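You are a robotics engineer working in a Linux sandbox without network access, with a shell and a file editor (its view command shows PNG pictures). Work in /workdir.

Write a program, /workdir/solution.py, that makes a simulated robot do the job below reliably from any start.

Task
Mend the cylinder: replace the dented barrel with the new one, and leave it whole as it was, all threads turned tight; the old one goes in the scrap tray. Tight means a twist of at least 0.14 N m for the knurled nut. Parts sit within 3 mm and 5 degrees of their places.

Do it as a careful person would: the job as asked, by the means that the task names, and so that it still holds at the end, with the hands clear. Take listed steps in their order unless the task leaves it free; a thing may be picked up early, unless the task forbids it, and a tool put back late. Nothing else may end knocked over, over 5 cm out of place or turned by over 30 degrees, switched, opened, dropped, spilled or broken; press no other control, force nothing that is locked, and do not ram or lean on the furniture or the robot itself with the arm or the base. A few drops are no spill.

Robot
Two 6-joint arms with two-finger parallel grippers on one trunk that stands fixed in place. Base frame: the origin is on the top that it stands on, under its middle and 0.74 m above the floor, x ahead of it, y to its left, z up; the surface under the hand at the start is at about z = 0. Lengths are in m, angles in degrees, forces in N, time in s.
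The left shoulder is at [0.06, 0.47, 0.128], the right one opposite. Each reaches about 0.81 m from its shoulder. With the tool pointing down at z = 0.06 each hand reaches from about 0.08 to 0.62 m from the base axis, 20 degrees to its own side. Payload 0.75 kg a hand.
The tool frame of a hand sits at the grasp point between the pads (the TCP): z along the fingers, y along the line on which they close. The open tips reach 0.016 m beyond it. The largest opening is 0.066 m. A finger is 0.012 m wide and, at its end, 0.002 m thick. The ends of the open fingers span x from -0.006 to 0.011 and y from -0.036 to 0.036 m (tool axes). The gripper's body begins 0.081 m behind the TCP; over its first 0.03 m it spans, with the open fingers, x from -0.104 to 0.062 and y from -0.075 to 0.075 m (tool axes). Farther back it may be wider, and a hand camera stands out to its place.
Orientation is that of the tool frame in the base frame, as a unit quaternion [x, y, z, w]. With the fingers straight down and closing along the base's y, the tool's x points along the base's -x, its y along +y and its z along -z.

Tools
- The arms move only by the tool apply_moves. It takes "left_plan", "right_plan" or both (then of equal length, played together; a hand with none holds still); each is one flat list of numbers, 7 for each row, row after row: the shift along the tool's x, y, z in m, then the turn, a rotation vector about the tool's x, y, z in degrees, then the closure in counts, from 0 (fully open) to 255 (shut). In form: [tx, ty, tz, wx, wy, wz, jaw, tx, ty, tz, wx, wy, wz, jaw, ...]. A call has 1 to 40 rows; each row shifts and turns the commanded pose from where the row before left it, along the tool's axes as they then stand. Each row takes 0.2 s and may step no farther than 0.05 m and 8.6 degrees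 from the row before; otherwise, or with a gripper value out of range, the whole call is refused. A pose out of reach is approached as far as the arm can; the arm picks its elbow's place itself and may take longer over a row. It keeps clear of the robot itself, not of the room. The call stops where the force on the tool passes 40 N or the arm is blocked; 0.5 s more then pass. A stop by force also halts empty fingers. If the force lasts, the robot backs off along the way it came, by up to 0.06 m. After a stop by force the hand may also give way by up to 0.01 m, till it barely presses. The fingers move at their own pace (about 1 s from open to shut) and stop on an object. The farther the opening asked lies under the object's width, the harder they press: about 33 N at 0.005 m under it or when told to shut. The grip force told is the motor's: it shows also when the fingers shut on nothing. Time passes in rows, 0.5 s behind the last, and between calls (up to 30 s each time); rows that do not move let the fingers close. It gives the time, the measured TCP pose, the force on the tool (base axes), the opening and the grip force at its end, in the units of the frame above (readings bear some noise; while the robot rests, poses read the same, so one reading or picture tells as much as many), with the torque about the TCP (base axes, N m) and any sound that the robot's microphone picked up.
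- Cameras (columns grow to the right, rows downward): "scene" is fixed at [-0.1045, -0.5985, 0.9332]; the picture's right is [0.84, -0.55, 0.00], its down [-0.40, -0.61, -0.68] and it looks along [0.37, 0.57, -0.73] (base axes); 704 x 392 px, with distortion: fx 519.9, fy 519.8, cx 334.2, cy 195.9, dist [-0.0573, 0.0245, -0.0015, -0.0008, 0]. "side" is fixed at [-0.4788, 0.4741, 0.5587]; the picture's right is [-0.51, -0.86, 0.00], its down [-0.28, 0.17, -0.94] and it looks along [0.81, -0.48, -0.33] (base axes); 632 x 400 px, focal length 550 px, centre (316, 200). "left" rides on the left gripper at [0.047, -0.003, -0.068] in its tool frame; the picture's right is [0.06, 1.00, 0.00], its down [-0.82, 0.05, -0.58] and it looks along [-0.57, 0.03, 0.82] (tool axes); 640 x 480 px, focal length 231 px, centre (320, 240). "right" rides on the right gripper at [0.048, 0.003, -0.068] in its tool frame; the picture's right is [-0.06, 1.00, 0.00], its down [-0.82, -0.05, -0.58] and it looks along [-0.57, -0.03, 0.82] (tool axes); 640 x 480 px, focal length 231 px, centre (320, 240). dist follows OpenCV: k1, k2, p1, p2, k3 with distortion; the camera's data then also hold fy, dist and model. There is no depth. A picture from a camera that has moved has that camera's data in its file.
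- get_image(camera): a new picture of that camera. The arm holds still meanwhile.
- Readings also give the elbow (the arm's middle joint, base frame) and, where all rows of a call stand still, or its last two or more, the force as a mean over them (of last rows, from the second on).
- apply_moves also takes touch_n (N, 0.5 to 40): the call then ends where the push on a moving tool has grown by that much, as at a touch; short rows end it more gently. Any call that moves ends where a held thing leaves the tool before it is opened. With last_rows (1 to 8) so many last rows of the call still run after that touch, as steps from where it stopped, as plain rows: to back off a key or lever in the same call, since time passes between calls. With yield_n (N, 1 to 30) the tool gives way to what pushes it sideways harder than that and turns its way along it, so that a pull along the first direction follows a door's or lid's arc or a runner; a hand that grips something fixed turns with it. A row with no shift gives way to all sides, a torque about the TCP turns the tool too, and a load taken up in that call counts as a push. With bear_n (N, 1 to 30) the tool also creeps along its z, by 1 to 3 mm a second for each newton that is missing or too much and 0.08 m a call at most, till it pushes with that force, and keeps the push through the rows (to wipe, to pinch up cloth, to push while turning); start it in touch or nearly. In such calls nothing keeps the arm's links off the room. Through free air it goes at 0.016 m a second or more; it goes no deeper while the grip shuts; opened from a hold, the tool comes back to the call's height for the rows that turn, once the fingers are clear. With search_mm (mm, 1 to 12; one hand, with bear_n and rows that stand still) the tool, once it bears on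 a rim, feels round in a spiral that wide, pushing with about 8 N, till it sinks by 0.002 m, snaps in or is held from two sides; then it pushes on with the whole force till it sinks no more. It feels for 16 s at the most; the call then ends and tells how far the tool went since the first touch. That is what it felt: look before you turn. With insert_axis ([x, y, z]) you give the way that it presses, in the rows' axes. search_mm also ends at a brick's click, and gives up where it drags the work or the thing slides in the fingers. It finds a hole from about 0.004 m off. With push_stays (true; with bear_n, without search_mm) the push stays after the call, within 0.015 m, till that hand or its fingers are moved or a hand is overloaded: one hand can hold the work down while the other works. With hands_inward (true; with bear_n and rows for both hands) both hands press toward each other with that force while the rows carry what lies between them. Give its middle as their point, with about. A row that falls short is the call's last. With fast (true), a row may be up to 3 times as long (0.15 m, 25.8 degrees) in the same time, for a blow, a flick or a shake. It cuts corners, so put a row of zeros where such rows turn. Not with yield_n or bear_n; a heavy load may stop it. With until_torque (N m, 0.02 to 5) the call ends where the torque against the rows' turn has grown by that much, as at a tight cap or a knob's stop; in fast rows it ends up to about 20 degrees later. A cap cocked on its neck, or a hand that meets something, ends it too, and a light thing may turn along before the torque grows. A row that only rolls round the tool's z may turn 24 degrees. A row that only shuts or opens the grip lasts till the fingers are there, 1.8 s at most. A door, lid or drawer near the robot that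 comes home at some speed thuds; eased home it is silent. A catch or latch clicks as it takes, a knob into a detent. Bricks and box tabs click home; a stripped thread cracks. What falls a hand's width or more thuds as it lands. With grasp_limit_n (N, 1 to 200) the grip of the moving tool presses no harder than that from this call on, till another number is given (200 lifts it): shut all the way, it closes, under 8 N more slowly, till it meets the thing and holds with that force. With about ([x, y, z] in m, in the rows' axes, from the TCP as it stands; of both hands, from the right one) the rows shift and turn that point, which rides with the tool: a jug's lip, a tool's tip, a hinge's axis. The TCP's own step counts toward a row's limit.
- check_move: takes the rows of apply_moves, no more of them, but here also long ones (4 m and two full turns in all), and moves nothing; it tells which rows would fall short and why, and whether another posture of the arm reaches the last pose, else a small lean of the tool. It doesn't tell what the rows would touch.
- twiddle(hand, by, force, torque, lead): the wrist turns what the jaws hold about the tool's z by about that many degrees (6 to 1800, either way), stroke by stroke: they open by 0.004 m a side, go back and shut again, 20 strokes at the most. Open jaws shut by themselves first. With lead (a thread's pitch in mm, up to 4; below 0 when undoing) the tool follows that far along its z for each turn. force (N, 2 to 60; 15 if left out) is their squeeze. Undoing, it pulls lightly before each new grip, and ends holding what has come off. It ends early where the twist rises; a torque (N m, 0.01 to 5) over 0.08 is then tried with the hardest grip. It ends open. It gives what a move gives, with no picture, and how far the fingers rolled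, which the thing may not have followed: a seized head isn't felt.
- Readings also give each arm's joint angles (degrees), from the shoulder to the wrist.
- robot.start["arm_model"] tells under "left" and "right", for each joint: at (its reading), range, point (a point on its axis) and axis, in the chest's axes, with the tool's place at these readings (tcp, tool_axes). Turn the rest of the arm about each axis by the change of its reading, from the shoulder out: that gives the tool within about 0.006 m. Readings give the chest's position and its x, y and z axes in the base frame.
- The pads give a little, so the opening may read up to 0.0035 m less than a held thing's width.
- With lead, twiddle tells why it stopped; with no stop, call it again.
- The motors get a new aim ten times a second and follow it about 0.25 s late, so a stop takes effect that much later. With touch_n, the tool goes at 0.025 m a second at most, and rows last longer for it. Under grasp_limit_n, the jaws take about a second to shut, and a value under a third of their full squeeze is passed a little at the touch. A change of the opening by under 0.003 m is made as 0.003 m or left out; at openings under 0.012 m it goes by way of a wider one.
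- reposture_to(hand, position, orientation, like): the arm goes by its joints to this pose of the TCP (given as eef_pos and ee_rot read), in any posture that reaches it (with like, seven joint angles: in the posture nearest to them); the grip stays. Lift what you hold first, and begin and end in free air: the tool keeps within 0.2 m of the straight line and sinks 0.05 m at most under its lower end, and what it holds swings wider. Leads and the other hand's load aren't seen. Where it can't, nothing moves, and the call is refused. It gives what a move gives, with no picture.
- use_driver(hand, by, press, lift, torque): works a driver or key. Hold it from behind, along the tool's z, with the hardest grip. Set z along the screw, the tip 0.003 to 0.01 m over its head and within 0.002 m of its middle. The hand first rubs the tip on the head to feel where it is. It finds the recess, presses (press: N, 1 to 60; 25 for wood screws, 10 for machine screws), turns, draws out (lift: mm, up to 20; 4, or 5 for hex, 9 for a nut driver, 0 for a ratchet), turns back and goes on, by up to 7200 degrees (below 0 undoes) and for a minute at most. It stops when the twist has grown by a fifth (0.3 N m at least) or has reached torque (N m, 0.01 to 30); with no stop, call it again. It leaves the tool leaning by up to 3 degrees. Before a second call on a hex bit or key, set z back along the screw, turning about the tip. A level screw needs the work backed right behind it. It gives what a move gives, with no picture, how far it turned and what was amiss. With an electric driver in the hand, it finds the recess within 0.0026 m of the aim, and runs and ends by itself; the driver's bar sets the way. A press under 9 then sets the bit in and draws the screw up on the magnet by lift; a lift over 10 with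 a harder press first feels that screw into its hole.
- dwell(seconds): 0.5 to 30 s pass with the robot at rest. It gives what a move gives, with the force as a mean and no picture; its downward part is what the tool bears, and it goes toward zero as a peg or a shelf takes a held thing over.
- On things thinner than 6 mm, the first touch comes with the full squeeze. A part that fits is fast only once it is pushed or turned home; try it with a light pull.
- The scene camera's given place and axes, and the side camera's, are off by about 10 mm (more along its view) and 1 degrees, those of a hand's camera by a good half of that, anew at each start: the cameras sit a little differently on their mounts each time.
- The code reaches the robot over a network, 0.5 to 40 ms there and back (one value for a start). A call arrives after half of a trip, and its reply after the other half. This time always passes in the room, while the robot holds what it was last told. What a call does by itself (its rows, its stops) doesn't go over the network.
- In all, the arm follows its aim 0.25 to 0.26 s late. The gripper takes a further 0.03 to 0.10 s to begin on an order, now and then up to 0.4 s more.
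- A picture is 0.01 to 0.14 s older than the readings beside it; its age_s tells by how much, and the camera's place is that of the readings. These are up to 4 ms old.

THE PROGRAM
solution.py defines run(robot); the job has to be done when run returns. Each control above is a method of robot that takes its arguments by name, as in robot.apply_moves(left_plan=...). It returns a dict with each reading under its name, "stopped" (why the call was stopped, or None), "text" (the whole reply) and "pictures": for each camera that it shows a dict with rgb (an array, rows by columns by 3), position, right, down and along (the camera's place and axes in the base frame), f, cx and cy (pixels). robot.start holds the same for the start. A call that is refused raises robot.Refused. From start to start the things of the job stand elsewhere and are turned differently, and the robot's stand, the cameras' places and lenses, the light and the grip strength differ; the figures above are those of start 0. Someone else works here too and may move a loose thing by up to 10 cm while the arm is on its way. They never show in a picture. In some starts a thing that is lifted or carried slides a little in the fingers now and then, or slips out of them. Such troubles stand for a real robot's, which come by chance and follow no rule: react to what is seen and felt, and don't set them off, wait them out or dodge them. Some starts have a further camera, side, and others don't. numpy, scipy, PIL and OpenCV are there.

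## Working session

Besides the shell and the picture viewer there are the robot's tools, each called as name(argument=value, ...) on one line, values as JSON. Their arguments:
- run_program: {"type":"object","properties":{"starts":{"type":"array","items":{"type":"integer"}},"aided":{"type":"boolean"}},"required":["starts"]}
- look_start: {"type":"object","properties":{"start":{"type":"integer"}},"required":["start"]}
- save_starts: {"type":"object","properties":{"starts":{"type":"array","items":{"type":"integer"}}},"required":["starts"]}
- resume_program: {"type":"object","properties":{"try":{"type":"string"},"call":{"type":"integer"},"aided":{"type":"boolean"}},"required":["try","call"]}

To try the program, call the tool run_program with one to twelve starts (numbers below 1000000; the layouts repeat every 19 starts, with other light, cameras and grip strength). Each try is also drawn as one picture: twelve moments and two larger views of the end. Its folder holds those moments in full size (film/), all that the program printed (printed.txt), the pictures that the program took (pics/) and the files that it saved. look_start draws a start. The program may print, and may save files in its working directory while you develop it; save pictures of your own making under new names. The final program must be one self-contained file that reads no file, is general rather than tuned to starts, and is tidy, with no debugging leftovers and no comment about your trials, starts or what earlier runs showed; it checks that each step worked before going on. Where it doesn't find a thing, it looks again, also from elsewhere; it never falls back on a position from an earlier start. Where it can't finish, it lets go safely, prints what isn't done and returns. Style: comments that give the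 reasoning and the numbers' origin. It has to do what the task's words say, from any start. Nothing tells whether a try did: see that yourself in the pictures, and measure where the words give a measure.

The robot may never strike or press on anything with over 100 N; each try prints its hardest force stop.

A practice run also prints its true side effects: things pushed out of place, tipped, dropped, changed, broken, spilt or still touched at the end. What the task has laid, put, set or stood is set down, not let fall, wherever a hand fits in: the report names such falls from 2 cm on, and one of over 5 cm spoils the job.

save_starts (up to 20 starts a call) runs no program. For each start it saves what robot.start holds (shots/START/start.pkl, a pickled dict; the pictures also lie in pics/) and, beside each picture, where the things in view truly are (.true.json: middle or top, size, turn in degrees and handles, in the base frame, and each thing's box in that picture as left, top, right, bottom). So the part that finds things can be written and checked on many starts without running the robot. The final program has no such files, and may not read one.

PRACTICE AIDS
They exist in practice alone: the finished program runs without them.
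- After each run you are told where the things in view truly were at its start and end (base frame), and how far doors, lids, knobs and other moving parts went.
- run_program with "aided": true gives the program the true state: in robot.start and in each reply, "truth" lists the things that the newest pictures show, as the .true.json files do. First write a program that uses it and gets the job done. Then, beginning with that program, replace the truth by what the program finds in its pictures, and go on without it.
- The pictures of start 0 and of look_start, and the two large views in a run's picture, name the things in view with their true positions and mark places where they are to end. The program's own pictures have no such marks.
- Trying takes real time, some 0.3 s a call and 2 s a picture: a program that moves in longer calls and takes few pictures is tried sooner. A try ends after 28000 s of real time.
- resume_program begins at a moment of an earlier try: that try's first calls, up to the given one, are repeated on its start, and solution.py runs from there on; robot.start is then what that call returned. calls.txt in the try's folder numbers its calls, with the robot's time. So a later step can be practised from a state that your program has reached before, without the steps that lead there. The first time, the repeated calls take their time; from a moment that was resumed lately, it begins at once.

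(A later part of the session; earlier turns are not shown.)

```bash
cd /workdir && cat src/p1*.py src/p2*.py
```

```text
# ---------------------------------------------------------------- pictures and edge models

class Picture:
    """One camera frame as an ideal pinhole picture; `given` is the camera pose that came with it."""

    def __init__(self, data):
        self.f, self.centre = float(data["f"]), np.array([data["cx"], data["cy"]], float)
        rgb = np.ascontiguousarray(data["rgb"], dtype=np.uint8)
        if data.get("dist") is not None:
            ideal = np.array([[self.f, 0, data["cx"]], [0, self.f, data["cy"]], [0, 0, 1.0]])
            lens = ideal.copy()
            lens[1, 1] = data.get("fy", self.f)
            rgb = cv2.undistort(rgb, lens, np.array(data["dist"], float), None, ideal)
        self.rgb = rgb
        self.height, self.width = rgb.shape[:2]
        # One exposure for all pictures, so that one contrast threshold serves in any light.
        self.image = rgb.astype(np.float32) * np.float32(150.0 / max(np.percentile(rgb[::4, ::4].mean(2), 75), 30))
        axes = np.array([data["right"], data["down"], data["along"]], float).T
        self.given = pose(data["position"], Rotation.from_matrix(axes).as_matrix())
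        self.free = np.ones(rgb.shape[:2], bool)
        self.edge_maps = {}

    def sharpen(self, amount):
        self.image = np.maximum(self.image + amount * (self.image - cv2.GaussianBlur(self.image, (0, 0), 1.2)), 0)

    def project(self, points):
        return points[..., :2] / np.maximum(points[..., 2:], 1e-4) * self.f + self.centre

    def rays(self, pixels):
        xy = (np.asarray(pixels, float) - self.centre) / self.f
        return np.concatenate([xy, np.ones(xy.shape[:-1] + (1,))], -1)

    def on_level(self, camera, pixels, z):
        """Where the rays through these pixels meet the height z."""
        way = self.rays(pixels) @ camera[:3, :3].T
        return camera[:3, 3] + way * (z - camera[2, 3]) / np.minimum(way[..., 2:], -1e-3)

    def shows(self, pixels, margin=3):
        x, y = pixels[..., 0], pixels[..., 1]
        inside = (x > margin) & (y > margin) & (x < self.width - 1 - margin) & (y < self.height - 1 - margin)
        return inside & self.free[np.clip(y, 0, self.height - 1).astype(int), np.clip(x, 0, self.width - 1).astype(int)]

    def colours(self, pixels):
        flat = np.asarray(pixels, np.float32).reshape(-1, 2)
        count = len(flat)
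        flat = np.resize(flat, (count // 1024 + 1, 1024, 2))
        found = cv2.remap(self.image, flat, None, cv2.INTER_LINEAR, borderMode=cv2.BORDER_REPLICATE)
        return found.reshape(-1, 3)[:count].reshape(np.shape(pixels)[:-1] + (3,))

    def contrast(self, pixels, normals, reach):
        """Colour change per pixel along each normal, in half-pixel steps, averaged along the edge."""
        steps = np.arange(-reach - 1, reach + 1.01, 0.5)
        along = np.stack([-normals[:, 1], normals[:, 0]], 1)
        line = pixels[:, None] + steps[None, :, None] * normals[:, None]
        profile = sum(self.colours(line + side * along[:, None]) for side in (-1.0, 0.0, 1.0)) / 3
        return steps[1:-1], np.linalg.norm(profile[:, 2:] - profile[:, :-2], axis=2) / math.sqrt(3)

    def edges_near(self, pixels, normals, reach):
        """Offsets along each normal of the contrast peaks, and how sure each is (0 where there is none)."""
        steps, g = self.contrast(pixels, normals, reach)
        before, at, after = g[:, :-2], g[:, 1:-1], g[:, 2:]
        peak = (at >= before) & (at > after) & (at > 0.35 * ndimage.maximum_filter1d(g, 9, axis=1)[:, 1:-1])
        offsets = steps[1:-1] + 0.25 * (before - after) / np.minimum(before - 2 * at + after, -1e-6) * peak
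        return offsets, peak * at ** 2 / (at ** 2 + 10.0 ** 2) * (at > 4)

    def edge_map(self, slack):
        """For each pixel and each of 8 directions: how well an edge of that direction shows within `slack` pixels."""
        if not self.edge_maps:
            smooth = cv2.GaussianBlur(self.image, (0, 0), 0.7)
            gx, gy = cv2.Scharr(smooth, -1, 1, 0) / 32, cv2.Scharr(smooth, -1, 0, 1) / 32
            xx, yy, xy = (gx * gx).mean(2), (gy * gy).mean(2), (gx * gy).mean(2)
            angle, strength = np.arctan2(2 * xy, xx - yy), (xx + yy) / (xx + yy + 6.0 ** 2)
            self.edge_maps[0] = [strength * np.maximum(np.cos(angle - k * math.pi / 4), 0) ** 2 for k in range(8)]
        if slack not in self.edge_maps:
            spread = [cv2.dilate(m, np.ones((2 * slack - 1,) * 2, np.uint8)) for m in self.edge_maps[0]]
            self.edge_maps[slack] = np.array([cv2.blur(m, (3, 3)) for m in spread])
        return self.edge_maps[slack]


class Shape:
    """A rigid thing as the edges that show in a picture and the solids that hide other edges (mm in, m out)."""

    def __init__(self):
        self.points, self.ways = np.zeros((0, 3)), np.zeros((0, 3))
        self.sides, self.boxes, self.drums = [], [], []

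    def _add(self, points, ways):
        self.points, self.ways = np.r_[self.points, points * MM], np.r_[self.ways, ways]
        return self

    def line(self, a, b, count):
        a, b = np.array(a, float), np.array(b, float)
        return self._add(a + np.outer((np.arange(count) + 1) / (count + 1), b - a), np.tile((b - a) / norm(b - a), (count, 1)))

    def outline(self, hx, hy, z, count):
        corners = [(hx, hy, z), (-hx, hy, z), (-hx, -hy, z), (hx, -hy, z)]
        for k in range(4):
            self.line(corners[k - 1], corners[k], count)
        return self

    def circle(self, x, y, z, r, count):
        t = (np.arange(count) + 0.5) * 2 * math.pi / count
        return self._add(np.c_[x + r * np.cos(t), y + r * np.sin(t), np.full(count, z)], np.c_[-np.sin(t), np.cos(t), 0 * t])

    def box(self, hx, hy, z0, z1):
        self.boxes.append((np.array([-hx, -hy, z0]) * MM, np.array([hx, hy, z1]) * MM))
        return self

    def drum(self, x, y, r, z0, z1, count=0, hollow=False):
        """An upright cylinder or open tube, with `count` points on each of its two outlines."""
        self.drums.append((*np.array([x, y, r, z0, z1]) * MM, hollow))
        if count:
            self.sides.append((np.array([x, y]) * MM, r * MM, (z0 + (z1 - z0) * (np.arange(count) + 1) / (count + 1)) * MM))
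        return self

    def edges(self, eye):
        points, ways = [self.points], [self.ways]
        for middle, r, heights in self.sides:
            towards = eye[:2] - middle
            grazing = math.acos(min(1.0, r / max(norm(towards), 1e-6)))
            for angle in math.atan2(towards[1], towards[0]) + np.array([-grazing, grazing]):
                points.append(np.c_[np.tile(middle + r * np.array([math.cos(angle), math.sin(angle)]), (len(heights), 1)), heights])
                ways.append(np.tile(UP, (len(heights), 1)))
        return np.concatenate(points), np.concatenate(ways)

    def hides(self, eye, points):
        """Which sight lines pass through a solid; solids are shrunk a little so that their own edges show."""
        way = points - eye
        way = np.where(np.abs(way) < 1e-9, 1e-9, way)
        hidden = np.zeros(len(points), bool)
        skin = 0.15 * MM
        for low, high in self.boxes:
            a, b = (low + skin - eye) / way, (high - skin - eye) / way
            hidden |= np.maximum(np.minimum(a, b).max(1), 0) < np.minimum(np.maximum(a, b).min(1), 1)
        flat = (way[:, :2] ** 2).sum(1)
        for x, y, r, z0, z1, hollow in self.drums:
            off = eye[:2] - (x, y)
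            middle = -(way[:, :2] @ off) / flat
            half = np.sqrt(np.maximum(middle ** 2 - (off @ off - (r - skin) ** 2) / flat, 0))
            a, b = (z0 + skin - eye[2]) / way[:, 2], (z1 - skin - eye[2]) / way[:, 2]
            enter, leave = np.maximum(np.minimum(a, b), 0), np.minimum(np.maximum(a, b), 1)
            crosses = np.maximum(middle - half, enter) < np.minimum(middle + half, leave)
            hidden |= crosses & ~(hollow & (middle - half < enter) & (middle + half > leave))
        return hidden


def moved(M, things):
    return [(shape, M @ T) for shape, T in things]


def visible_edges(pic, camera, things, hiding=()):
    """Edge points and directions of (shape, pose) pairs that the camera can see, in the frame of the poses."""
    points, ways = [], []
    for shape, T in things:
        p, w = shape.edges(move(inv(T), camera[:3, 3]))
        points.append(move(T, p))
        ways.append(w @ T[:3, :3].T)
    points, ways = np.concatenate(points), np.concatenate(ways)
    local = move(inv(camera), points)
    seen = (local[:, 2] > 0.01) & pic.shows(pic.project(local))
    for shape, T in list(things) + list(hiding):
        back = inv(T)
        seen &= ~shape.hides(move(back, camera[:3, 3]), move(back, points))
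    return points[seen], ways[seen]


def in_picture(pic, camera, points, ways):
    """Pixels and edge normals."""
    local = move(inv(camera), points)
    pixels = pic.project(local)
    along = pic.project(local + 1e-4 * ways @ camera[:3, :3]) - pixels
    along /= np.maximum(np.linalg.norm(along, axis=1, keepdims=True), 1e-9)
    return pixels, np.c_[along[:, 1], -along[:, 0]]


def edge_terms(pic, camera, points, ways, blur):
    """For a least-squares fit: each point's miss in pixels, its weight, and the miss's slope by the point's place.

    Every contrast peak near a point votes, the nearer the more; a point with no peak within `blur` drops out.
    """
    pixels, normals = in_picture(pic, camera, points, ways)
    offsets, sure = pic.edges_near(pixels, normals, math.ceil(2.5 * blur + 0.5))
    votes = sure * np.exp(-0.5 * (offsets / blur) ** 2)
    total = votes.sum(1)
    miss = (votes * offsets).sum(1) / np.maximum(total, 1e-9)
    local = move(inv(camera), points)
    slope = np.c_[normals, -(normals * local[:, :2]).sum(1) / local[:, 2]] * pic.f / local[:, 2:]
    return miss, total / (total + 0.25), slope @ camera[:3, :3].T


def support(pic, camera, things, hiding=()):
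    """The share of the visible edge points that have an edge within a pixel, and their number."""
    points, ways = visible_edges(pic, camera, things, hiding)
    if not len(points):
        return 0.0, 0
    offsets, sure = pic.edges_near(*in_picture(pic, camera, points, ways), 2)
    return float(np.minimum(1.5 * (sure * np.exp(-0.5 * (offsets / 0.7) ** 2)).max(1), 1).mean()), len(points)


def fit_pose(edges_at, pic, camera, pivot, spread, blurs):
    """Slide a set of edges onto the picture. Returns the motion that does it and that motion's covariance.

    `edges_at(motion)` gives the visible edges after a motion; `spread` is the prior (6 x 6) on the motion,
    as a shift and turn in the axes of the pose `pivot`.
    """
    prior, d = np.linalg.inv(spread), np.zeros(6)
    info, axes = prior, pivot[:3, :3]
    for blur in blurs:
        points, ways = edges_at(pivot @ twist(d) @ inv(pivot))
        if len(points) < 6:
            break
        miss, weight, slope = edge_terms(pic, camera, points, ways, blur)
        J = np.c_[slope @ axes, np.cross(points - move(pivot, d[:3]), slope) @ axes]
        # Neighbouring points err together, so each counts as if it were good to a pixel or so.
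        weight = weight / max(0.8, blur) ** 2
        info = prior + J.T @ (J * weight[:, None])
        step = np.linalg.solve(info, J.T @ (weight * miss) - prior @ d)
        d = np.r_[d[:3] + step[:3], rotvec(rot(step[3:]) @ rot(d[3:]))]
    return pivot @ twist(d) @ inv(pivot), np.linalg.inv(info)


def spread_of(mm, degrees):
    return np.diag(np.r_[np.broadcast_to(mm, 3) * MM, np.radians(np.broadcast_to(degrees, 3))] ** 2)


def best_shift(pic, camera, points, ways, reach):
    """The whole-picture shift in pixels that puts most edge points on edges, as a turn of the things about the camera."""
    pixels, normals = in_picture(pic, camera, points, ways)
    steps, g = pic.contrast(pixels, normals, math.ceil(1.5 * reach))
    g = ndimage.maximum_filter1d(g ** 2 / (g ** 2 + 15.0 ** 2), 3, axis=1)
    grid = np.stack(np.meshgrid(*[np.arange(-reach, reach + 0.1, 1.0)] * 2), -1).reshape(-1, 2)
    index = np.rint((grid @ normals.T - steps[0]) * 2).astype(int)
    best = grid[g[np.arange(len(points)), index].mean(1).argmax()]
    a, b = pic.rays([pixels.mean(0), pixels.mean(0) + best])
    return camera @ pose(axes=rot(np.cross(a, b) / norm(a) / norm(b))) @ inv(camera)


def scan(pic, camera, points, ways, poses, slack):
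    """A quick score for each of many poses of a set of edge points; points out of sight count as half-hearted."""
    maps, scores = pic.edge_map(slack), []
    for chunk in np.array_split(inv(camera) @ poses, len(poses) * len(points) // 200000 + 1):
        turn = chunk[:, :3, :3].transpose(0, 2, 1)
        local, along = points @ turn + chunk[:, None, :3, 3], ways @ turn
        pixels = pic.project(local)
        dx, dy = np.moveaxis(along[..., :2] * local[..., 2:] - local[..., :2] * along[..., 2:], -1, 0)
        direction = np.rint(np.arctan2(-dx, dy) * 8 / math.pi).astype(int) % 8
        x, y = np.moveaxis(np.rint(np.clip(pixels, 0, (pic.width - 1, pic.height - 1))).astype(int), -1, 0)
        scores.append(np.where(pic.shows(pixels), maps[direction, y, x], 0.25).mean(1))
    return np.concatenate(scores)


def grid_of(*axes):
    """Poses for all combinations of shifts (three axes, m) and turns (three more, degrees)."""
    d = np.stack(np.meshgrid(*axes), -1).reshape(-1, 6).astype(float)
    poses = np.tile(np.eye(4), (len(d), 1, 1))
    poses[:, :3, 3], poses[:, :3, :3] = d[:, :3], Rotation.from_rotvec(np.radians(d[:, 3:])).as_matrix()
    return poses


def fit_thing(pic, camera, shape, T, spread, hiding=(), pivot=None):
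    """How well the picture supports a thing near T, and its pose. `spread` is about `pivot`, or the thing's own origin."""
    M, _ = fit_pose(lambda M: visible_edges(pic, camera, [(shape, M @ T)], hiding), pic, camera, T if pivot is None else pivot,
                    spread, [3, 2, 2, 1.5, 1, 1, 0.8])
    score, count = support(pic, camera, [(shape, M @ T)], hiding)
    return score * min(1.0, count / 30), M @ T
# ---------------------------------------------------------------- the cylinder's parts
# Sizes in mm, measured in close-up pictures. Each part has its origin in the middle of its seating face.

CORNERS = [(-23, -23), (23, 23), (-23, 23), (23, -23)]   # tie rods, in crosswise order
BARREL_SEAT, PISTON_TOP, COVER_SEAT, NUT_SEAT, ROD_TOP = 70, 105, 140, 160, 170
THREAD = 6                                              # a nut is free this far above its seat; the pitch is 1 mm
TRAY_HALF = np.array([85, 75]) * MM


def stand_shape():
    s = Shape().outline(49.8, 74.8, 7, 22).outline(50, 75, 0.5, 22).box(50, 75, 0, 7.5)
    s.outline(39.7, 43, 45.4, 12).box(40, 43, 8, 45.6).outline(30, 30, 46, 10).box(30, 30, 46, BARREL_SEAT)
    for x, y in CORNERS:
        s.circle(math.copysign(34, x), math.copysign(61, y), 12.7, 6.5, 12)
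        s.drum(x, y, 2.9, BARREL_SEAT, 156, 10).drum(x, y, 3.05, 156, 168.7, 4).circle(x, y, ROD_TOP + 0.2, 2, 8)
    return s.circle(0, 0, PISTON_TOP, 20.25, 30).drum(0, 0, 23.1, BARREL_SEAT, 101, 4)


def cover_shape():
    s = Shape().outline(29.9, 29.9, 0, 14).outline(29.9, 29.9, 20, 14).box(30, 30, 0, 20)
    for x, y in CORNERS:
        s.circle(x, y, 20, 3.9, 12)
    return s.circle(0, 0, 22, 7.9, 20).circle(0, 0, 22, 4.4, 14)


def barrel_shape():
    return (Shape().circle(0, 0, 70, 26.1, 48).circle(0, 0, 70, 23.7, 48).circle(0, 0, 0, 26.1, 30).circle(0, 0, 0, 23.7, 30)
            .drum(0, 0, 26.2, 0, 70, 10, hollow=True))


STAND, COVER, NEW_BARREL = stand_shape(), cover_shape(), barrel_shape()
OLD_BARREL = barrel_shape().circle(0, 0, 10.8, 26.6, 30).circle(0, 0, 28.4, 26.6, 30)   # with its red band
NUT = (Shape().circle(0, 0, 20, 10.83, 28).circle(0, 0, 20, 3.15, 12).circle(0, 0, 8, 10.83, 24)
       .drum(0, 0, 10.83, 8, 20, 3).drum(0, 0, 6.45, 0, 8, 2))


def finger_shape(gap):
    """The fingers' three straight outline edges in the tool frame."""
    s = Shape()
    for side in (-1, 1):
        for a, b, count in (((8.36, 2.21, 15), (14.35, 15.35, -15), 24), ((8, 0.13, 16.2), (-0.3, 0, 15.8), 8),
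                            ((-1.65, 0, 15), (-24.66, 6.39, -48), 36)):
            s.line(*[(x, side * (y + gap / 2 / MM), z) for x, y, z in (a, b)], count)
    return s


FINGER_OUTLINE = np.array([(8.4, 0, 16), (8.4, 2.2, 16), (15, 16, -17), (27.5, 25, -45), (27.5, 48, -45), (0, 48, -62),
                           (-27, 7, -56), (-1.6, 0, 16)]) * MM
```

```bash
cd /workdir && cat src/p4*.py src/p5*.py src/p6*.py; cat dev.py build.py
```

```text
# ---------------------------------------------------------------- the bench as a map

CELL = 0.005
CELLS = np.stack(np.meshgrid(np.arange(-0.25, 0.75, CELL), np.arange(-0.75, 0.75, CELL), indexing="ij"), -1)


def cell_of(points):
    index = np.rint((np.asarray(points)[..., :2] - CELLS[0, 0]) / CELL).astype(int)
    return tuple(np.moveaxis(np.clip(index, 0, np.array(CELLS.shape[:2]) - 1), -1, 0))


def footprint(T, half_x, half_y):
    """Each cell's distance from a rectangle; negative inside it."""
    beyond = abs((CELLS - T[:2, 3]) @ spin(heading(T))[:2, :2]) - (half_x, half_y)
    return np.linalg.norm(np.maximum(beyond, 0), axis=2) + np.minimum(beyond.max(2), 0)


def grow(grid, radius):
    size = 2 * round(radius / CELL) + 1
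    return cv2.dilate(grid.astype(np.float32), cv2.getStructuringElement(cv2.MORPH_ELLIPSE, (size, size)))


def tint(colours):
    """Colour without brightness, as a complex number: its angle is the hue and its size the saturation."""
    r, g, b = np.moveaxis(np.log(colours + 4), -1, 0)
    return r - (g + b) / 2 + 0.866j * (g - b)


def wood_tint(pic):
    """Most of what lies above the fingers in a hand's picture is bench."""
    tints = tint(pic.image[:pic.height * 2 // 5:2, ::2]).ravel()
    warm = tints[(abs(tints) > 0.15) & (abs(np.angle(tints) - 0.63) < 0.35)]
    return complex(np.median(warm.real), np.median(warm.imag))


def hues(colours, wood):
    """Which colours are wood, paint or metal. They are judged against the wood, as the cameras differ in saturation."""
    ratio = tint(colours) / wood
    strength, hue, lit = abs(ratio), np.degrees(np.angle(ratio)), colours.max(-1) > 40

    def near(angle, width):
        return lit & (abs(wrap(hue - angle)) < width)

    # Brass is a little yellower and much deeper than the wood; where it glares it is paler but yellower still.
    brass = near(24, 21) & (strength > 0.55) & (strength + hue / 18 > 1.7)
    return {"wood": (abs(ratio - 1.12) < 0.45) & (colours[..., 1] > 55) & ~brass, "brass": brass,
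            "red": near(-36, 16) & (strength > 1.2), "blue": near(185, 35) & (strength > 0.5)}


class View:
    """A hand's picture with the camera's pose, and what the hand holds in front of it."""

    def __init__(self, hand, pic):
        self.pic, self.camera, self.wood = pic, hand.camera, hand.wood
        self.hiding = [(hand.part.shape, hand.tool @ hand.hold)] if hand.part else []

    def hues_at(self, points):
        local = move(inv(self.camera), points)
        pixels = self.pic.project(local)
        seen = self.pic.shows(pixels) & (local[..., 2] > 0.01)
        for shape, T in self.hiding:
            seen[seen] = ~shape.hides(move(inv(T), self.camera[:3, 3]), move(inv(T), points[seen]))
        return {"seen": seen, **{name: found & seen for name, found in hues(self.pic.colours(pixels), self.wood).items()}}

    def level(self, z):
        """The colours of the map's cells at this height. Slanting views are left out, as they err too much."""
        near = np.linalg.norm(CELLS - self.camera[:2, 3], axis=2) < 1.5 * self.camera[2, 3]
        found = self.hues_at(np.dstack([CELLS, np.full(CELLS.shape[:2], z)]))
        return {name: cells & near for name, cells in found.items()}


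def find_patch(views, colour, z, outside):
    """Where a flat pattern covers most of this colour and least wood: the share of it in that colour, and its pose.

    `outside(xy)` is the distance from the pattern in its own axes.
    """
    levels = [view.level(z) for view in views]
    wood, paint = (sum(level[name].astype(np.float32) for level in levels) for name in ("wood", colour))
    evidence = ((paint - wood) / np.maximum(paint + wood, 1)).astype(np.float32)
    span = np.arange(-24, 25) * CELL
    around, best = np.stack(np.meshgrid(span, span, indexing="ij"), -1), (0.0, None)
    for yaw in range(-90, 90, 3):
        inside = np.clip(0.5 - outside(around @ spin(yaw)[:2, :2]) / CELL, 0, 1).astype(np.float32)
        score = cv2.filter2D(evidence, -1, inside / inside.sum(), borderType=cv2.BORDER_CONSTANT)
        if score.max() > best[0]:
            best = (float(score.max()), shift(*CELLS.reshape(-1, 2)[score.argmax()]) @ spin(yaw))
    return best


def outside_nuts(xy):
    return np.linalg.norm(abs(xy) - 23 * MM, axis=-1) - 10.8 * MM


def outside_tray(xy):
    return (abs(xy) - TRAY_HALF).max(-1)


def recognise(view):
    """Find the whole cylinder with a hand whose tilt is not yet known.

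    The four brass heads give the top; a search through the tilts then lays the rest onto the picture.
    Returns the fit's quality and the cylinder's pose as this hand sees it.
    """
    pic, camera, top = view.pic, view.camera, shift(z=(NUT_SEAT + 20) * MM)
    things = Bench(np.eye(4)).landmarks()
    share, heads = find_patch([view], "brass", top[2, 3], outside_nuts)
    best = (0.0, None)
    if share < 0.25:
        return best

    def fitted(T, low, spread):
        def edges_at(M):
            points, ways = visible_edges(pic, camera, moved(M @ T, things))
            high = move(inv(M @ T), points)[:, 2] > low
            return points[high], ways[high]

        return fit_pose(edges_at, pic, camera, T @ top, spread, [4, 3, 3, 2, 2, 1.5, 1.5, 1, 1, 0.8])[0] @ T

    for quarter in (0, 90):
        rough = fitted(heads @ spin(quarter), (NUT_SEAT - 1) * MM, spread_of(15, 4))
        points, ways = visible_edges(pic, inv(rough) @ camera, things)
        tilts = np.arange(-8, 8.1, 0.7)
        poses = rough @ top @ grid_of([0], [0], [-4 * MM, 0, 4 * MM], tilts, tilts, [-2, 0, 2]) @ inv(top)
        low = points[:, 2] < COVER_SEAT * MM
        if low.sum() > 30:
            for T in poses[np.argsort(-scan(pic, camera, points[low], ways[low], poses, 2))[:8]]:
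                T = fitted(T, -1, spread_of(10, 3))
                best = max(best, (support(pic, camera, moved(T, things))[0], T), key=first)
    return best
# ---------------------------------------------------------------- what stands where

TALL = 0.07   # the tallest loose thing is a barrel


class Part:
    """A loose part. Sizes in mm: `grip` is the TCP's height over its seating face, `foot` what sticks out below that."""

    def __init__(self, name, shape, seat, width, height, grip, opening=66, foot=0, square=False, play=0):
        self.name, self.shape, self.seat, self.square = name, shape, seat, square
        self.width, self.height, self.grip, self.opening, self.foot, self.play = np.array([width, height, grip, opening, foot, play]) * MM
        self.radius = self.width / (math.sqrt(2) if square else 2)
        self.pose, self.mounted, self.turn = seat, True, 0.0

    @property
    def rise(self):
        return self.pose[2, 3] - self.seat[2, 3]

    @property
    def seated(self):
        return self.mounted and self.rise < 1.2 * MM

    def way_out(self, T, mounted):
        """How far the part has to rise from T to be over the rods, or over any loose thing."""
        return (ROD_TOP * MM if mounted else TALL) + 15 * MM + self.foot - T[2, 3]

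    def seen_at(self, T):
        """Take a pose from a picture. On the cylinder only the height is in doubt, as the rods guide every part."""
        off = inv(self.seat) @ T
        self.mounted = norm(off[:2, 3]) < 3 * MM and -3 * MM < off[2, 3] < self.play + 3 * MM and lean(T) < 5
        self.pose = self.seat @ shift(z=max(off[2, 3], 0)) if self.mounted else pose(T[:3, 3]) @ spin(heading(T))


class Tray:
    def __init__(self, colour, rim):
        self.colour, self.rim, self.floor, self.pose = colour, rim * MM, 4 * MM, None
        self.shape = Shape().outline(*(TRAY_HALF / MM - 1.5), rim, 24)

    def find(self, views):
        """Look for the tray by its colour, then lay its rim onto the picture that shows it best."""
        share, T = find_patch(views, self.colour, self.rim / 2, outside_tray)
        if share > 0.5:
            score, fitted = max((self.fit(view, T) for view in views), key=first)
            self.pose = fitted if score > 0.6 else T

    def fit(self, view, T):
        score, T = fit_thing(view.pic, view.camera, self.shape, T, spread_of([6, 6, 0.5], [0.1, 0.1, 4]), view.hiding)
        return score, shift(*T[:2, 3]) @ spin(heading(T))

    def confirm(self, view):
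        """Whether the tray is still in its place: none of what shows of its floor may be wood."""
        level, inside = view.level(self.floor), footprint(self.pose, *TRAY_HALF) < -0.01
        paint, wood = level[self.colour][inside].sum(), level["wood"][inside].sum()
        score, T = self.fit(view, self.pose)
        if wood > 0.1 * paint:
            return False
        if score > 0.6:
            self.pose = T
        return True

    def covers(self, T, margin=0.0):
        return outside_tray(move(inv(self.pose), T[:3, 3])[:2]) < -margin


class Bench:
    """The cylinder with its parts, the trays, and a map of what the hands must keep clear of."""

    def __init__(self, stand):
        self.stand, self.origin = stand, np.eye(4)
        self.old, self.new = [Part(name, shape, stand @ shift(z=BARREL_SEAT * MM), 52.2, 70, 55)
                              for name, shape in (("dented barrel", OLD_BARREL), ("new barrel", NEW_BARREL))]
        self.new.pose, self.new.mounted = None, False
        self.cover = Part("end cover", COVER, stand @ shift(z=COVER_SEAT * MM), 60, 22, 15, foot=5, square=True)
        self.nuts = [Part(f"nut {k + 1}", NUT, stand @ shift(x * MM, y * MM, NUT_SEAT * MM), 21.7, 20, 19, opening=31, play=THREAD)
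                     for k, (x, y) in enumerate(CORNERS)]
        self.parts = [self.old, self.new, self.cover] + self.nuts
        self.scrap_tray, self.parts_tray = Tray("red", 35), Tray("blue", 16)
        self.bare = np.zeros(CELLS.shape[:2], bool)
        self.lifted = None

    def standing(self):
        return [part for part in self.parts if part.pose is not None and part is not self.lifted]

    def trays(self):
        return [tray for tray in (self.scrap_tray, self.parts_tray) if tray.pose is not None]

    def landmarks(self):
        return [(STAND, self.stand)] + [(part.shape, part.seat) for part in self.standing() if part.seated]

    def can_take(self, part):
        """Whether the part's seat is there and not taken by another part."""
        barrels = [barrel for barrel in (self.old, self.new) if barrel.mounted and barrel is not part]
        return self.cover.mounted if part.play else bool(barrels) == (part is self.cover)

    def note(self, views):
        """Mark as bare the one big patch of wood; knots and specks of paint in it don't count, nor brown print beside it."""
        levels = [view.level(0) for view in views]
        votes = sum(ndimage.binary_opening(ndimage.binary_closing(level["wood"]), np.ones((5, 5))).astype(int) for level in levels)
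        # Near the cylinder one view is enough, as most are blocked by it. Elsewhere white card can pass for wood in one.
        needed = np.where(footprint(self.stand, 0, 0) < 0.13, 0, 0.4 * sum(level["seen"].astype(int) for level in levels))
        wood = self.bare | (votes > needed) | (footprint(self.stand, 0.05, 0.075) < 0.02)
        for tray in self.trays():
            wood |= footprint(tray.pose, *TRAY_HALF) < 0.02
        patches = ndimage.label(wood)[0]
        self.bare = ~ndimage.binary_opening(patches != patches[cell_of(self.stand[:3, 3])], np.ones((7, 7)), border_value=1)

    def skyline(self, without=None):
        """The height of what stands on each cell.

        What was never seen bare is taken to rise as steeply and as high as the leaflet, the tallest thing about.
        """
        heights = np.minimum(1.8 * CELL * ndimage.distance_transform_edt(~self.bare), 0.275)
        mast = self.origin @ shift(x=-0.14)   # the mast leans back from the robot's middle
        blocks = [(footprint(self.stand, 0.05, 0.075) < 0, 0.013), (footprint(self.stand, 0.04, 0.043) < 0, 0.046),
                  (footprint(self.stand, 0.03, 0.03) < 0, BARREL_SEAT * MM), (footprint(self.stand, 0.026, 0.026) < 0, ROD_TOP * MM),
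                  (footprint(self.origin, 0, 0) < 0.05, 0.08), (footprint(mast, 0.12, 0) < 0.03, 0.6)]
        blocks += [(abs(footprint(tray.pose, *TRAY_HALF) + 0.002) < 0.004, tray.rim) for tray in self.trays()]
        blocks += [(footprint(part.pose, 0, 0) < part.radius, part.pose[2, 3] + part.height)
                   for part in self.standing() if part is not without]
        for cells, top in blocks:
            heights = np.maximum(heights, cells * top)
        return heights

    def on_floor(self, part, T):
        """The part's pose when it stands on the bench or in a tray at T."""
        z = max([0.0] + [tray.floor for tray in self.trays() if tray.covers(T)])
        return shift(*T[:2, 3], z + part.foot) @ spin(heading(T))

    def sight(self, view, part, T, mm=4):
        """How well a view shows the part upright near T, and its pose there."""
        others = [(STAND, self.stand)] + [(other.shape, other.pose) for other in self.standing() if other is not part]
        return fit_thing(view.pic, view.camera, part.shape, T, spread_of([mm, mm, 1.5], [0.5, 0.5, 5 if part.square else 0.01]),
                         others + view.hiding)

    def search(self, views, part):
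        """Look for a part that stands anywhere on the bench. Returns how well the views show it, and its pose."""
        taken = (footprint(self.stand, 0.05, 0.075) < 0) | (grow(self.bare, 0.03) == 0)
        for other in self.standing():
            if other is not part:
                taken |= footprint(other.pose, 0, 0) < other.width / 2
        turns = [spin(yaw) for yaw in (range(-45, 45, 10) if part.square else [0])]
        turns = np.array(turns) if part.pose is None else spin(heading(part.pose)) @ np.array(turns)
        top = part.shape.points[:, 2] > part.height - 3 * MM
        points, ways = part.shape.points[top][::2], part.shape.ways[top][::2]
        best = (0.0, None)
        for view in views:
            pic = view.pic
            pixels = np.stack(np.meshgrid(np.arange(0, pic.width, 3), np.arange(0, pic.height, 3)), -1).reshape(-1, 2)
            xy = pic.on_level(view.camera, pixels[pic.shows(pixels)], part.foot + part.height)[:, :2]
            xy = xy[(np.linalg.norm(xy - view.camera[:2, 3], axis=1) < 1.3 * view.camera[2, 3]) & ~taken[cell_of(xy)]]
            poses = np.repeat(turns[None], len(xy), 0)
            poses[:, :, :2, 3], poses[:, :, 2, 3] = xy[:, None], part.foot
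            poses = poses.reshape(-1, 4, 4)
            scores = scan(pic, view.camera, points, ways, poses, 2)
            for _ in range(4):
                T = poses[scores.argmax()]
                scores[np.linalg.norm(poses[:, :2, 3] - T[:2, 3], axis=1) < part.radius] = 0
                T = self.sight(view, part, self.on_floor(part, T))[1]
                fits = sorted((self.sight(other, part, T, 3) for other in views), key=first)[-2:]
                best = max(best, (sum(map(first, fits)) / len(fits), self.on_floor(part, fits[-1][1])), key=first)
< truncated lines 290-305 >
...1, 1], BODY]


def headroom(skyline, tools, points):
    """How far each tool pose could sink before one of its points meets the skyline."""
    world = points @ tools[:, :3, :3].transpose(0, 2, 1) + tools[:, None, :3, 3]
    return (world[..., 2] - skyline[cell_of(world)]).min(1)


def wrist_from_shoulder(hand, tools):
    return tools[:, :3, 3] - hand.hand_length * tools[:, :3, 2] - hand.shoulder


class Planner:
    """Plans for one part on the bench as it now stands. A grasp is the tool's pose in the part's frame."""

    def __init__(self, bench, part=None):
        self.bench, self.part = bench, part
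        self.skyline = bench.skyline(without=part)
        grown = {mm: grow(self.skyline, mm * MM) for mm in MARGINS}
        self.padded = {mm: heights + (heights > 0.005) * min(mm, 15) * MM for mm, heights in grown.items()}

    def costs(self, hand, T, mounted, grasp):
        """How awkward each of TURNS is for holding the part at T and lifting it clear."""
        part = self.part
        tools = T @ SPINS @ grasp
        wrist = wrist_from_shoulder(hand, tools)
        slack = hand.arm_length - np.linalg.norm(wrist + part.way_out(T, mounted) * UP, axis=1)
        roll = abs(wrap(np.degrees(np.arctan2(tools[:, 1, 1], tools[:, 0, 1]) - np.arctan2(wrist[:, 1], wrist[:, 0])) - 90))
        cost = np.maximum(0.05 - slack, 0) / 0.015 + roll / 150
        cost[(slack < 0.012) | (roll > 158) | (np.linalg.norm(wrist[:, :2], axis=1) < 0.16)] = math.inf
        if mounted or part.square:
            cost[TURNS % 90 != 0] = math.inf
        # Squared up to the cylinder, the fingers pass between the rods more closely than the map can tell.
        points, fit = BODY if mounted else hand_points(part.opening), np.isfinite(cost)
        for mm, price in MARGINS.items():
            cost[fit] += np.where(headroom(self.padded[mm], tools[fit], points) < 0, price, 0)
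        return cost

    def placing(self, hand, grasp, turn, goals):
        """The cost and the pose of the best way to put the part at one of the goals; the cover keeps its turn."""
        best = (math.inf, None)
        for rank, goal in enumerate(goals):
            cost = self.costs(hand, goal, goal is self.part.seat, grasp) + 0.04 * rank
            k = int(turn // 15) if self.part.square else cost.argmin()
            best = min(best, (cost[k], goal @ SPINS[k]), key=first)
        return best

    def taking(self, hands, T, mounted, goals):
        """The cost, the hand, the turn and the grasp of the best way to take the part from T, and on to one of the goals."""
        part, best = self.part, (math.inf, None, None, None)
        for rank, hand in enumerate(hands):
            for tilt in (0,) if mounted and part.play else TILTS:
                grasp = shift(z=part.grip) @ FLIP @ pose(axes=rot([0, math.radians(tilt), 0]))
                cost = self.costs(hand, T, mounted, grasp) + abs(tilt) / 12 + rank
                for k in np.argsort(cost)[:4 if part.square else 1]:
                    if cost[k] < best[0]:
                        onward = self.placing(hand, grasp, TURNS[k], goals)[0] if goals else 0
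                        best = min(best, (cost[k] + onward, hand, TURNS[k], grasp), key=first)
        return best

    def spots(self, hands, near, count, spacing):
        """Places where the part can stand with room for the fingers, those nearest to `near` first; nuts go into the parts tray."""
        bench, part = self.bench, self.part
        free = CELL * ndimage.distance_transform_edt(self.skyline < 0.005) > part.radius + 0.026
        free &= CELL * ndimage.distance_transform_edt(self.skyline < 0.1) > 0.085
        free &= np.any([abs(footprint(pose(hand.shoulder), 0, 0) - 0.36) < 0.17 for hand in hands], axis=0)
        free &= footprint(bench.scrap_tray.pose, *TRAY_HALF) > 0
        spots, distance = [], footprint(near, 0, 0)
        if part.play and bench.parts_tray.pose is not None:
            slots = [bench.parts_tray.pose @ shift(1.35 * x * MM, 1.2 * y * MM) for x, y in CORNERS]
            spots = [bench.on_floor(part, T) for T in slots if free[cell_of(T[:3, 3])]]
            if spots:
                return spots
        while free.any() and len(spots) < count:
            T = shift(*CELLS.reshape(-1, 2)[np.where(free, distance, math.inf).argmin()]) @ spin(heading(part.seat))
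            spots.append(bench.on_floor(part, T))
            free &= footprint(T, 0, 0) > spacing
        return spots

    def transfer(self, hands, goals):
        """The hand, turn and grasp for the next leg, and that leg's goals: a stop on the way, if no one grasp serves both ends."""
        part = self.part
        best = (*self.taking(hands, part.pose, part.mounted, goals), goals)
        if best[0] > 7:
            for stop in self.spots(hands, part.pose, 80, 0.03):
                leg = self.taking(hands, part.pose, part.mounted, [stop])
                if leg[0] + 2 < best[0]:
                    best = min(best, (leg[0] + 2 + self.taking(hands, stop, False, goals[:3])[0], *leg[1:], [stop]), key=first)
        if best[1] is None:
            raise Trouble(f"no hand can move the {part.name} from where it is")
        return best[1:]

    def route(self, hand, T):
        """Tool poses from over the hand's place to over T, high enough to clear everything yet within reach."""
        points = hand_points(hand.gap)
        if hand.part:
            foot = Shape().circle(0, 0, -hand.part.foot / MM, hand.part.radius / MM, 16).points
            points = np.r_[points, move(hand.hold, foot)]
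        # Any loose thing may have been moved into the way.
        skyline = np.maximum(self.padded[20], TALL + 10 * MM)
        straight = hand.line_to(T, 0.02)
        share = np.linspace(0, 1, len(straight))
        inward = hand.shoulder[:2] - straight[:, :2, 3].mean(0)
        for bow in (0, 0.04, 0.08, 0.12, 0.16):
            tools = straight.copy()
            tools[:, :2, 3] += np.outer(4 * bow * share * (1 - share), inward / norm(inward))
            z, wrist = tools[:, 2, 3], wrist_from_shoulder(hand, tools)
            lowest = ndimage.maximum_filter1d(z - headroom(skyline, tools, points), 3)
            highest = z - wrist[:, 2] + np.sqrt(np.maximum((hand.arm_length - 0.004) ** 2 - (wrist[:, :2] ** 2).sum(1), 0))
            if (lowest < np.minimum(highest, 0.36)).all():
                tools[:, 2, 3] = np.maximum(np.minimum(np.maximum(z, lowest.max()), highest - 0.03), lowest)
                return tools
        raise Trouble(f"the {hand.name} hand has no clear way to {np.round(T[:3, 3], 3)}")
"""dev harness: logs every step of core.Job into log.txt, checkpoints before each step"""
from dh import *
import core,traceback,functools
LOG=None;ROB=None
def log(*a):
    print(ROB.n,'t%.0f'%(ROB.log[-1][3].get('t',0) if ROB.log and 't' in ROB.log[-1][3] else ROB.t),*a,file=LOG,flush=True)
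def fmt(T): d=untwist(T);return '[%.1f %.1f %.1f|%.1f %.1f %.1f]'%(*(d[:3]*1e3),*np.degrees(d[3:]))
def xy(T): return '(%.3f %.3f %.4f %d)'%(*T[:3,3],heading(T))
def hook(cls,name,before=None,after=None):
    f=getattr(cls,name)
    @functools.wraps(f)
    def g(s,*a,**k):
        c=before(s,*a,**k) if before else None
        r=f(s,*a,**k)
        if after: after(s,r,c,*a,**k)
        return r
    setattr(cls,name,g)
def short(a): return {k:v for k,v in a.items() if 'plan' not in k}
def setup(robot):
    global LOG,ROB
    LOG=open('log.txt','w');ROB=robot;robot.t=0
    def call_after(s,r,c,rows,**k):
        robot.t=s.reply['t']
        if r: log('  STOP',s.name,k,r[:95],'F',s.reply[s.name+'_force'],'Mz',s.torque)
        snd=[l for l in s.reply['text'].split('\n') if 'sound' in l or 'thud' in l or 'crack' in l or 'click' in l]
        if snd: log('  SOUND',snd)
    hook(Hand,'call',None,call_after)
    hook(Hand,'locate',lambda s,*a:s.tool,lambda s,r,c,*a:s.score and log('   locate',s.name,r,'%.2f'%s.score,fmt(inv(c)@s.tool)))
    hook(Hand,'settle',lambda s,*a,**k:robot.n,lambda s,r,c,T,*a,**k:(not r or robot.n-c>5) and log('   settle',r,robot.n-c,fmt(inv(T)@s.tool)))
    hook(Job,'check_hold',lambda s,h,p:h.hold,lambda s,r,c,h,p:log('   hold %.2f'%h.hold_score,fmt(h.hold@inv(c)),h.gap))
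    hook(Job,'confirm',lambda s,p,v:p.pose,lambda s,r,c,p,v:log('   confirm',p.name,r,'%.2f'%p.score,fmt(inv(c)@p.pose) if c is not None else '',p.mounted,'rise %.1f'%(p.rise*1e3) if p.mounted else xy(p.pose)))
    hook(Job,'take',lambda s,h,p,t,g:log(' TAKE',p.name,h.name,'turn',t,'tilt %.0f'%lean(g),xy(p.pose)),lambda s,r,c,h,*a:log(' taken',h.gap,h.reply[h.name+'_gripper_force']))
    hook(Job,'put',lambda s,h,w,stop=None:log(' PUT',h.part.name,w,'via' if stop else ''))
    hook(Job,'line_up',None,lambda s,r,c,h,T,w:log('  lined',fmt(inv(T)@h.tool@h.hold)))
    hook(Job,'lower',None,lambda s,r,c,h,T:log('  lowered',r,fmt(inv(T)@h.tool@h.hold),xy(T)))
    hook(Job,'survey',lambda s,h:log(' SURVEY'),lambda s,r,c,h:log(' surveyed',[xy(t.pose) for t in s.bench.trays()],xy(s.bench.stand),xy(s.bench.origin)))
    hook(Bench,'search',None,lambda s,r,c,v,p:log('  search',p.name,'%.2f'%r[0],r[1] is not None and xy(r[1])))
    hook(Tray,'confirm',lambda s,v:s.pose,lambda s,r,c,v:log('   tray',s.colour,r,fmt(inv(c)@s.pose)))
    hook(Job,'tighten',None,lambda s,r,c,h,n,f:log('  tighten',r,'fric %.2f'%f,np.round(getattr(n,'torques',[]),2),h.gap,h.reply[h.name+'_gripper_force']))
    hook(Job,'recover',lambda s:log(' RECOVER',s.hands[0].gap))
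    hook(Job,'place_hand',None,lambda s,r,c,h,p:log('   place',h.name,h in s.placed,'soft %.1f'%h.softness))
    def step(s,p,w):
        k=12-len(s.steps);log('STEP',k,p.name,w)
        keep=robot.log;robot.log=[];pickle.dump((robot,s),open('step%d.pkl'%k,'wb'));robot.log=keep
    hook(Job,'persist',step)
    def pr(*a): log('SAY',*a);print(robot.n,*a)
    core.print=pr
def go(robot,resume=None):
    if resume: robot,job=load(resume,robot)
    else: robot=Spy(robot);job=Job(robot)
    setup(robot)
    try: job.mend();log('END')
    except Exception as e:
        log(traceback.format_exc());print('FAIL',robot.n,repr(e),traceback.format_exc().split('\n')[-5:-3])
    finally: pickle.dump(robot.log,open('calls.pkl','wb'))
import glob
src='\n\n'.join(open(f).read().rstrip('\n')+'\n' for f in sorted(glob.glob('/workdir/src/p*.py')))
open('/workdir/core.py','w').write(src)
```

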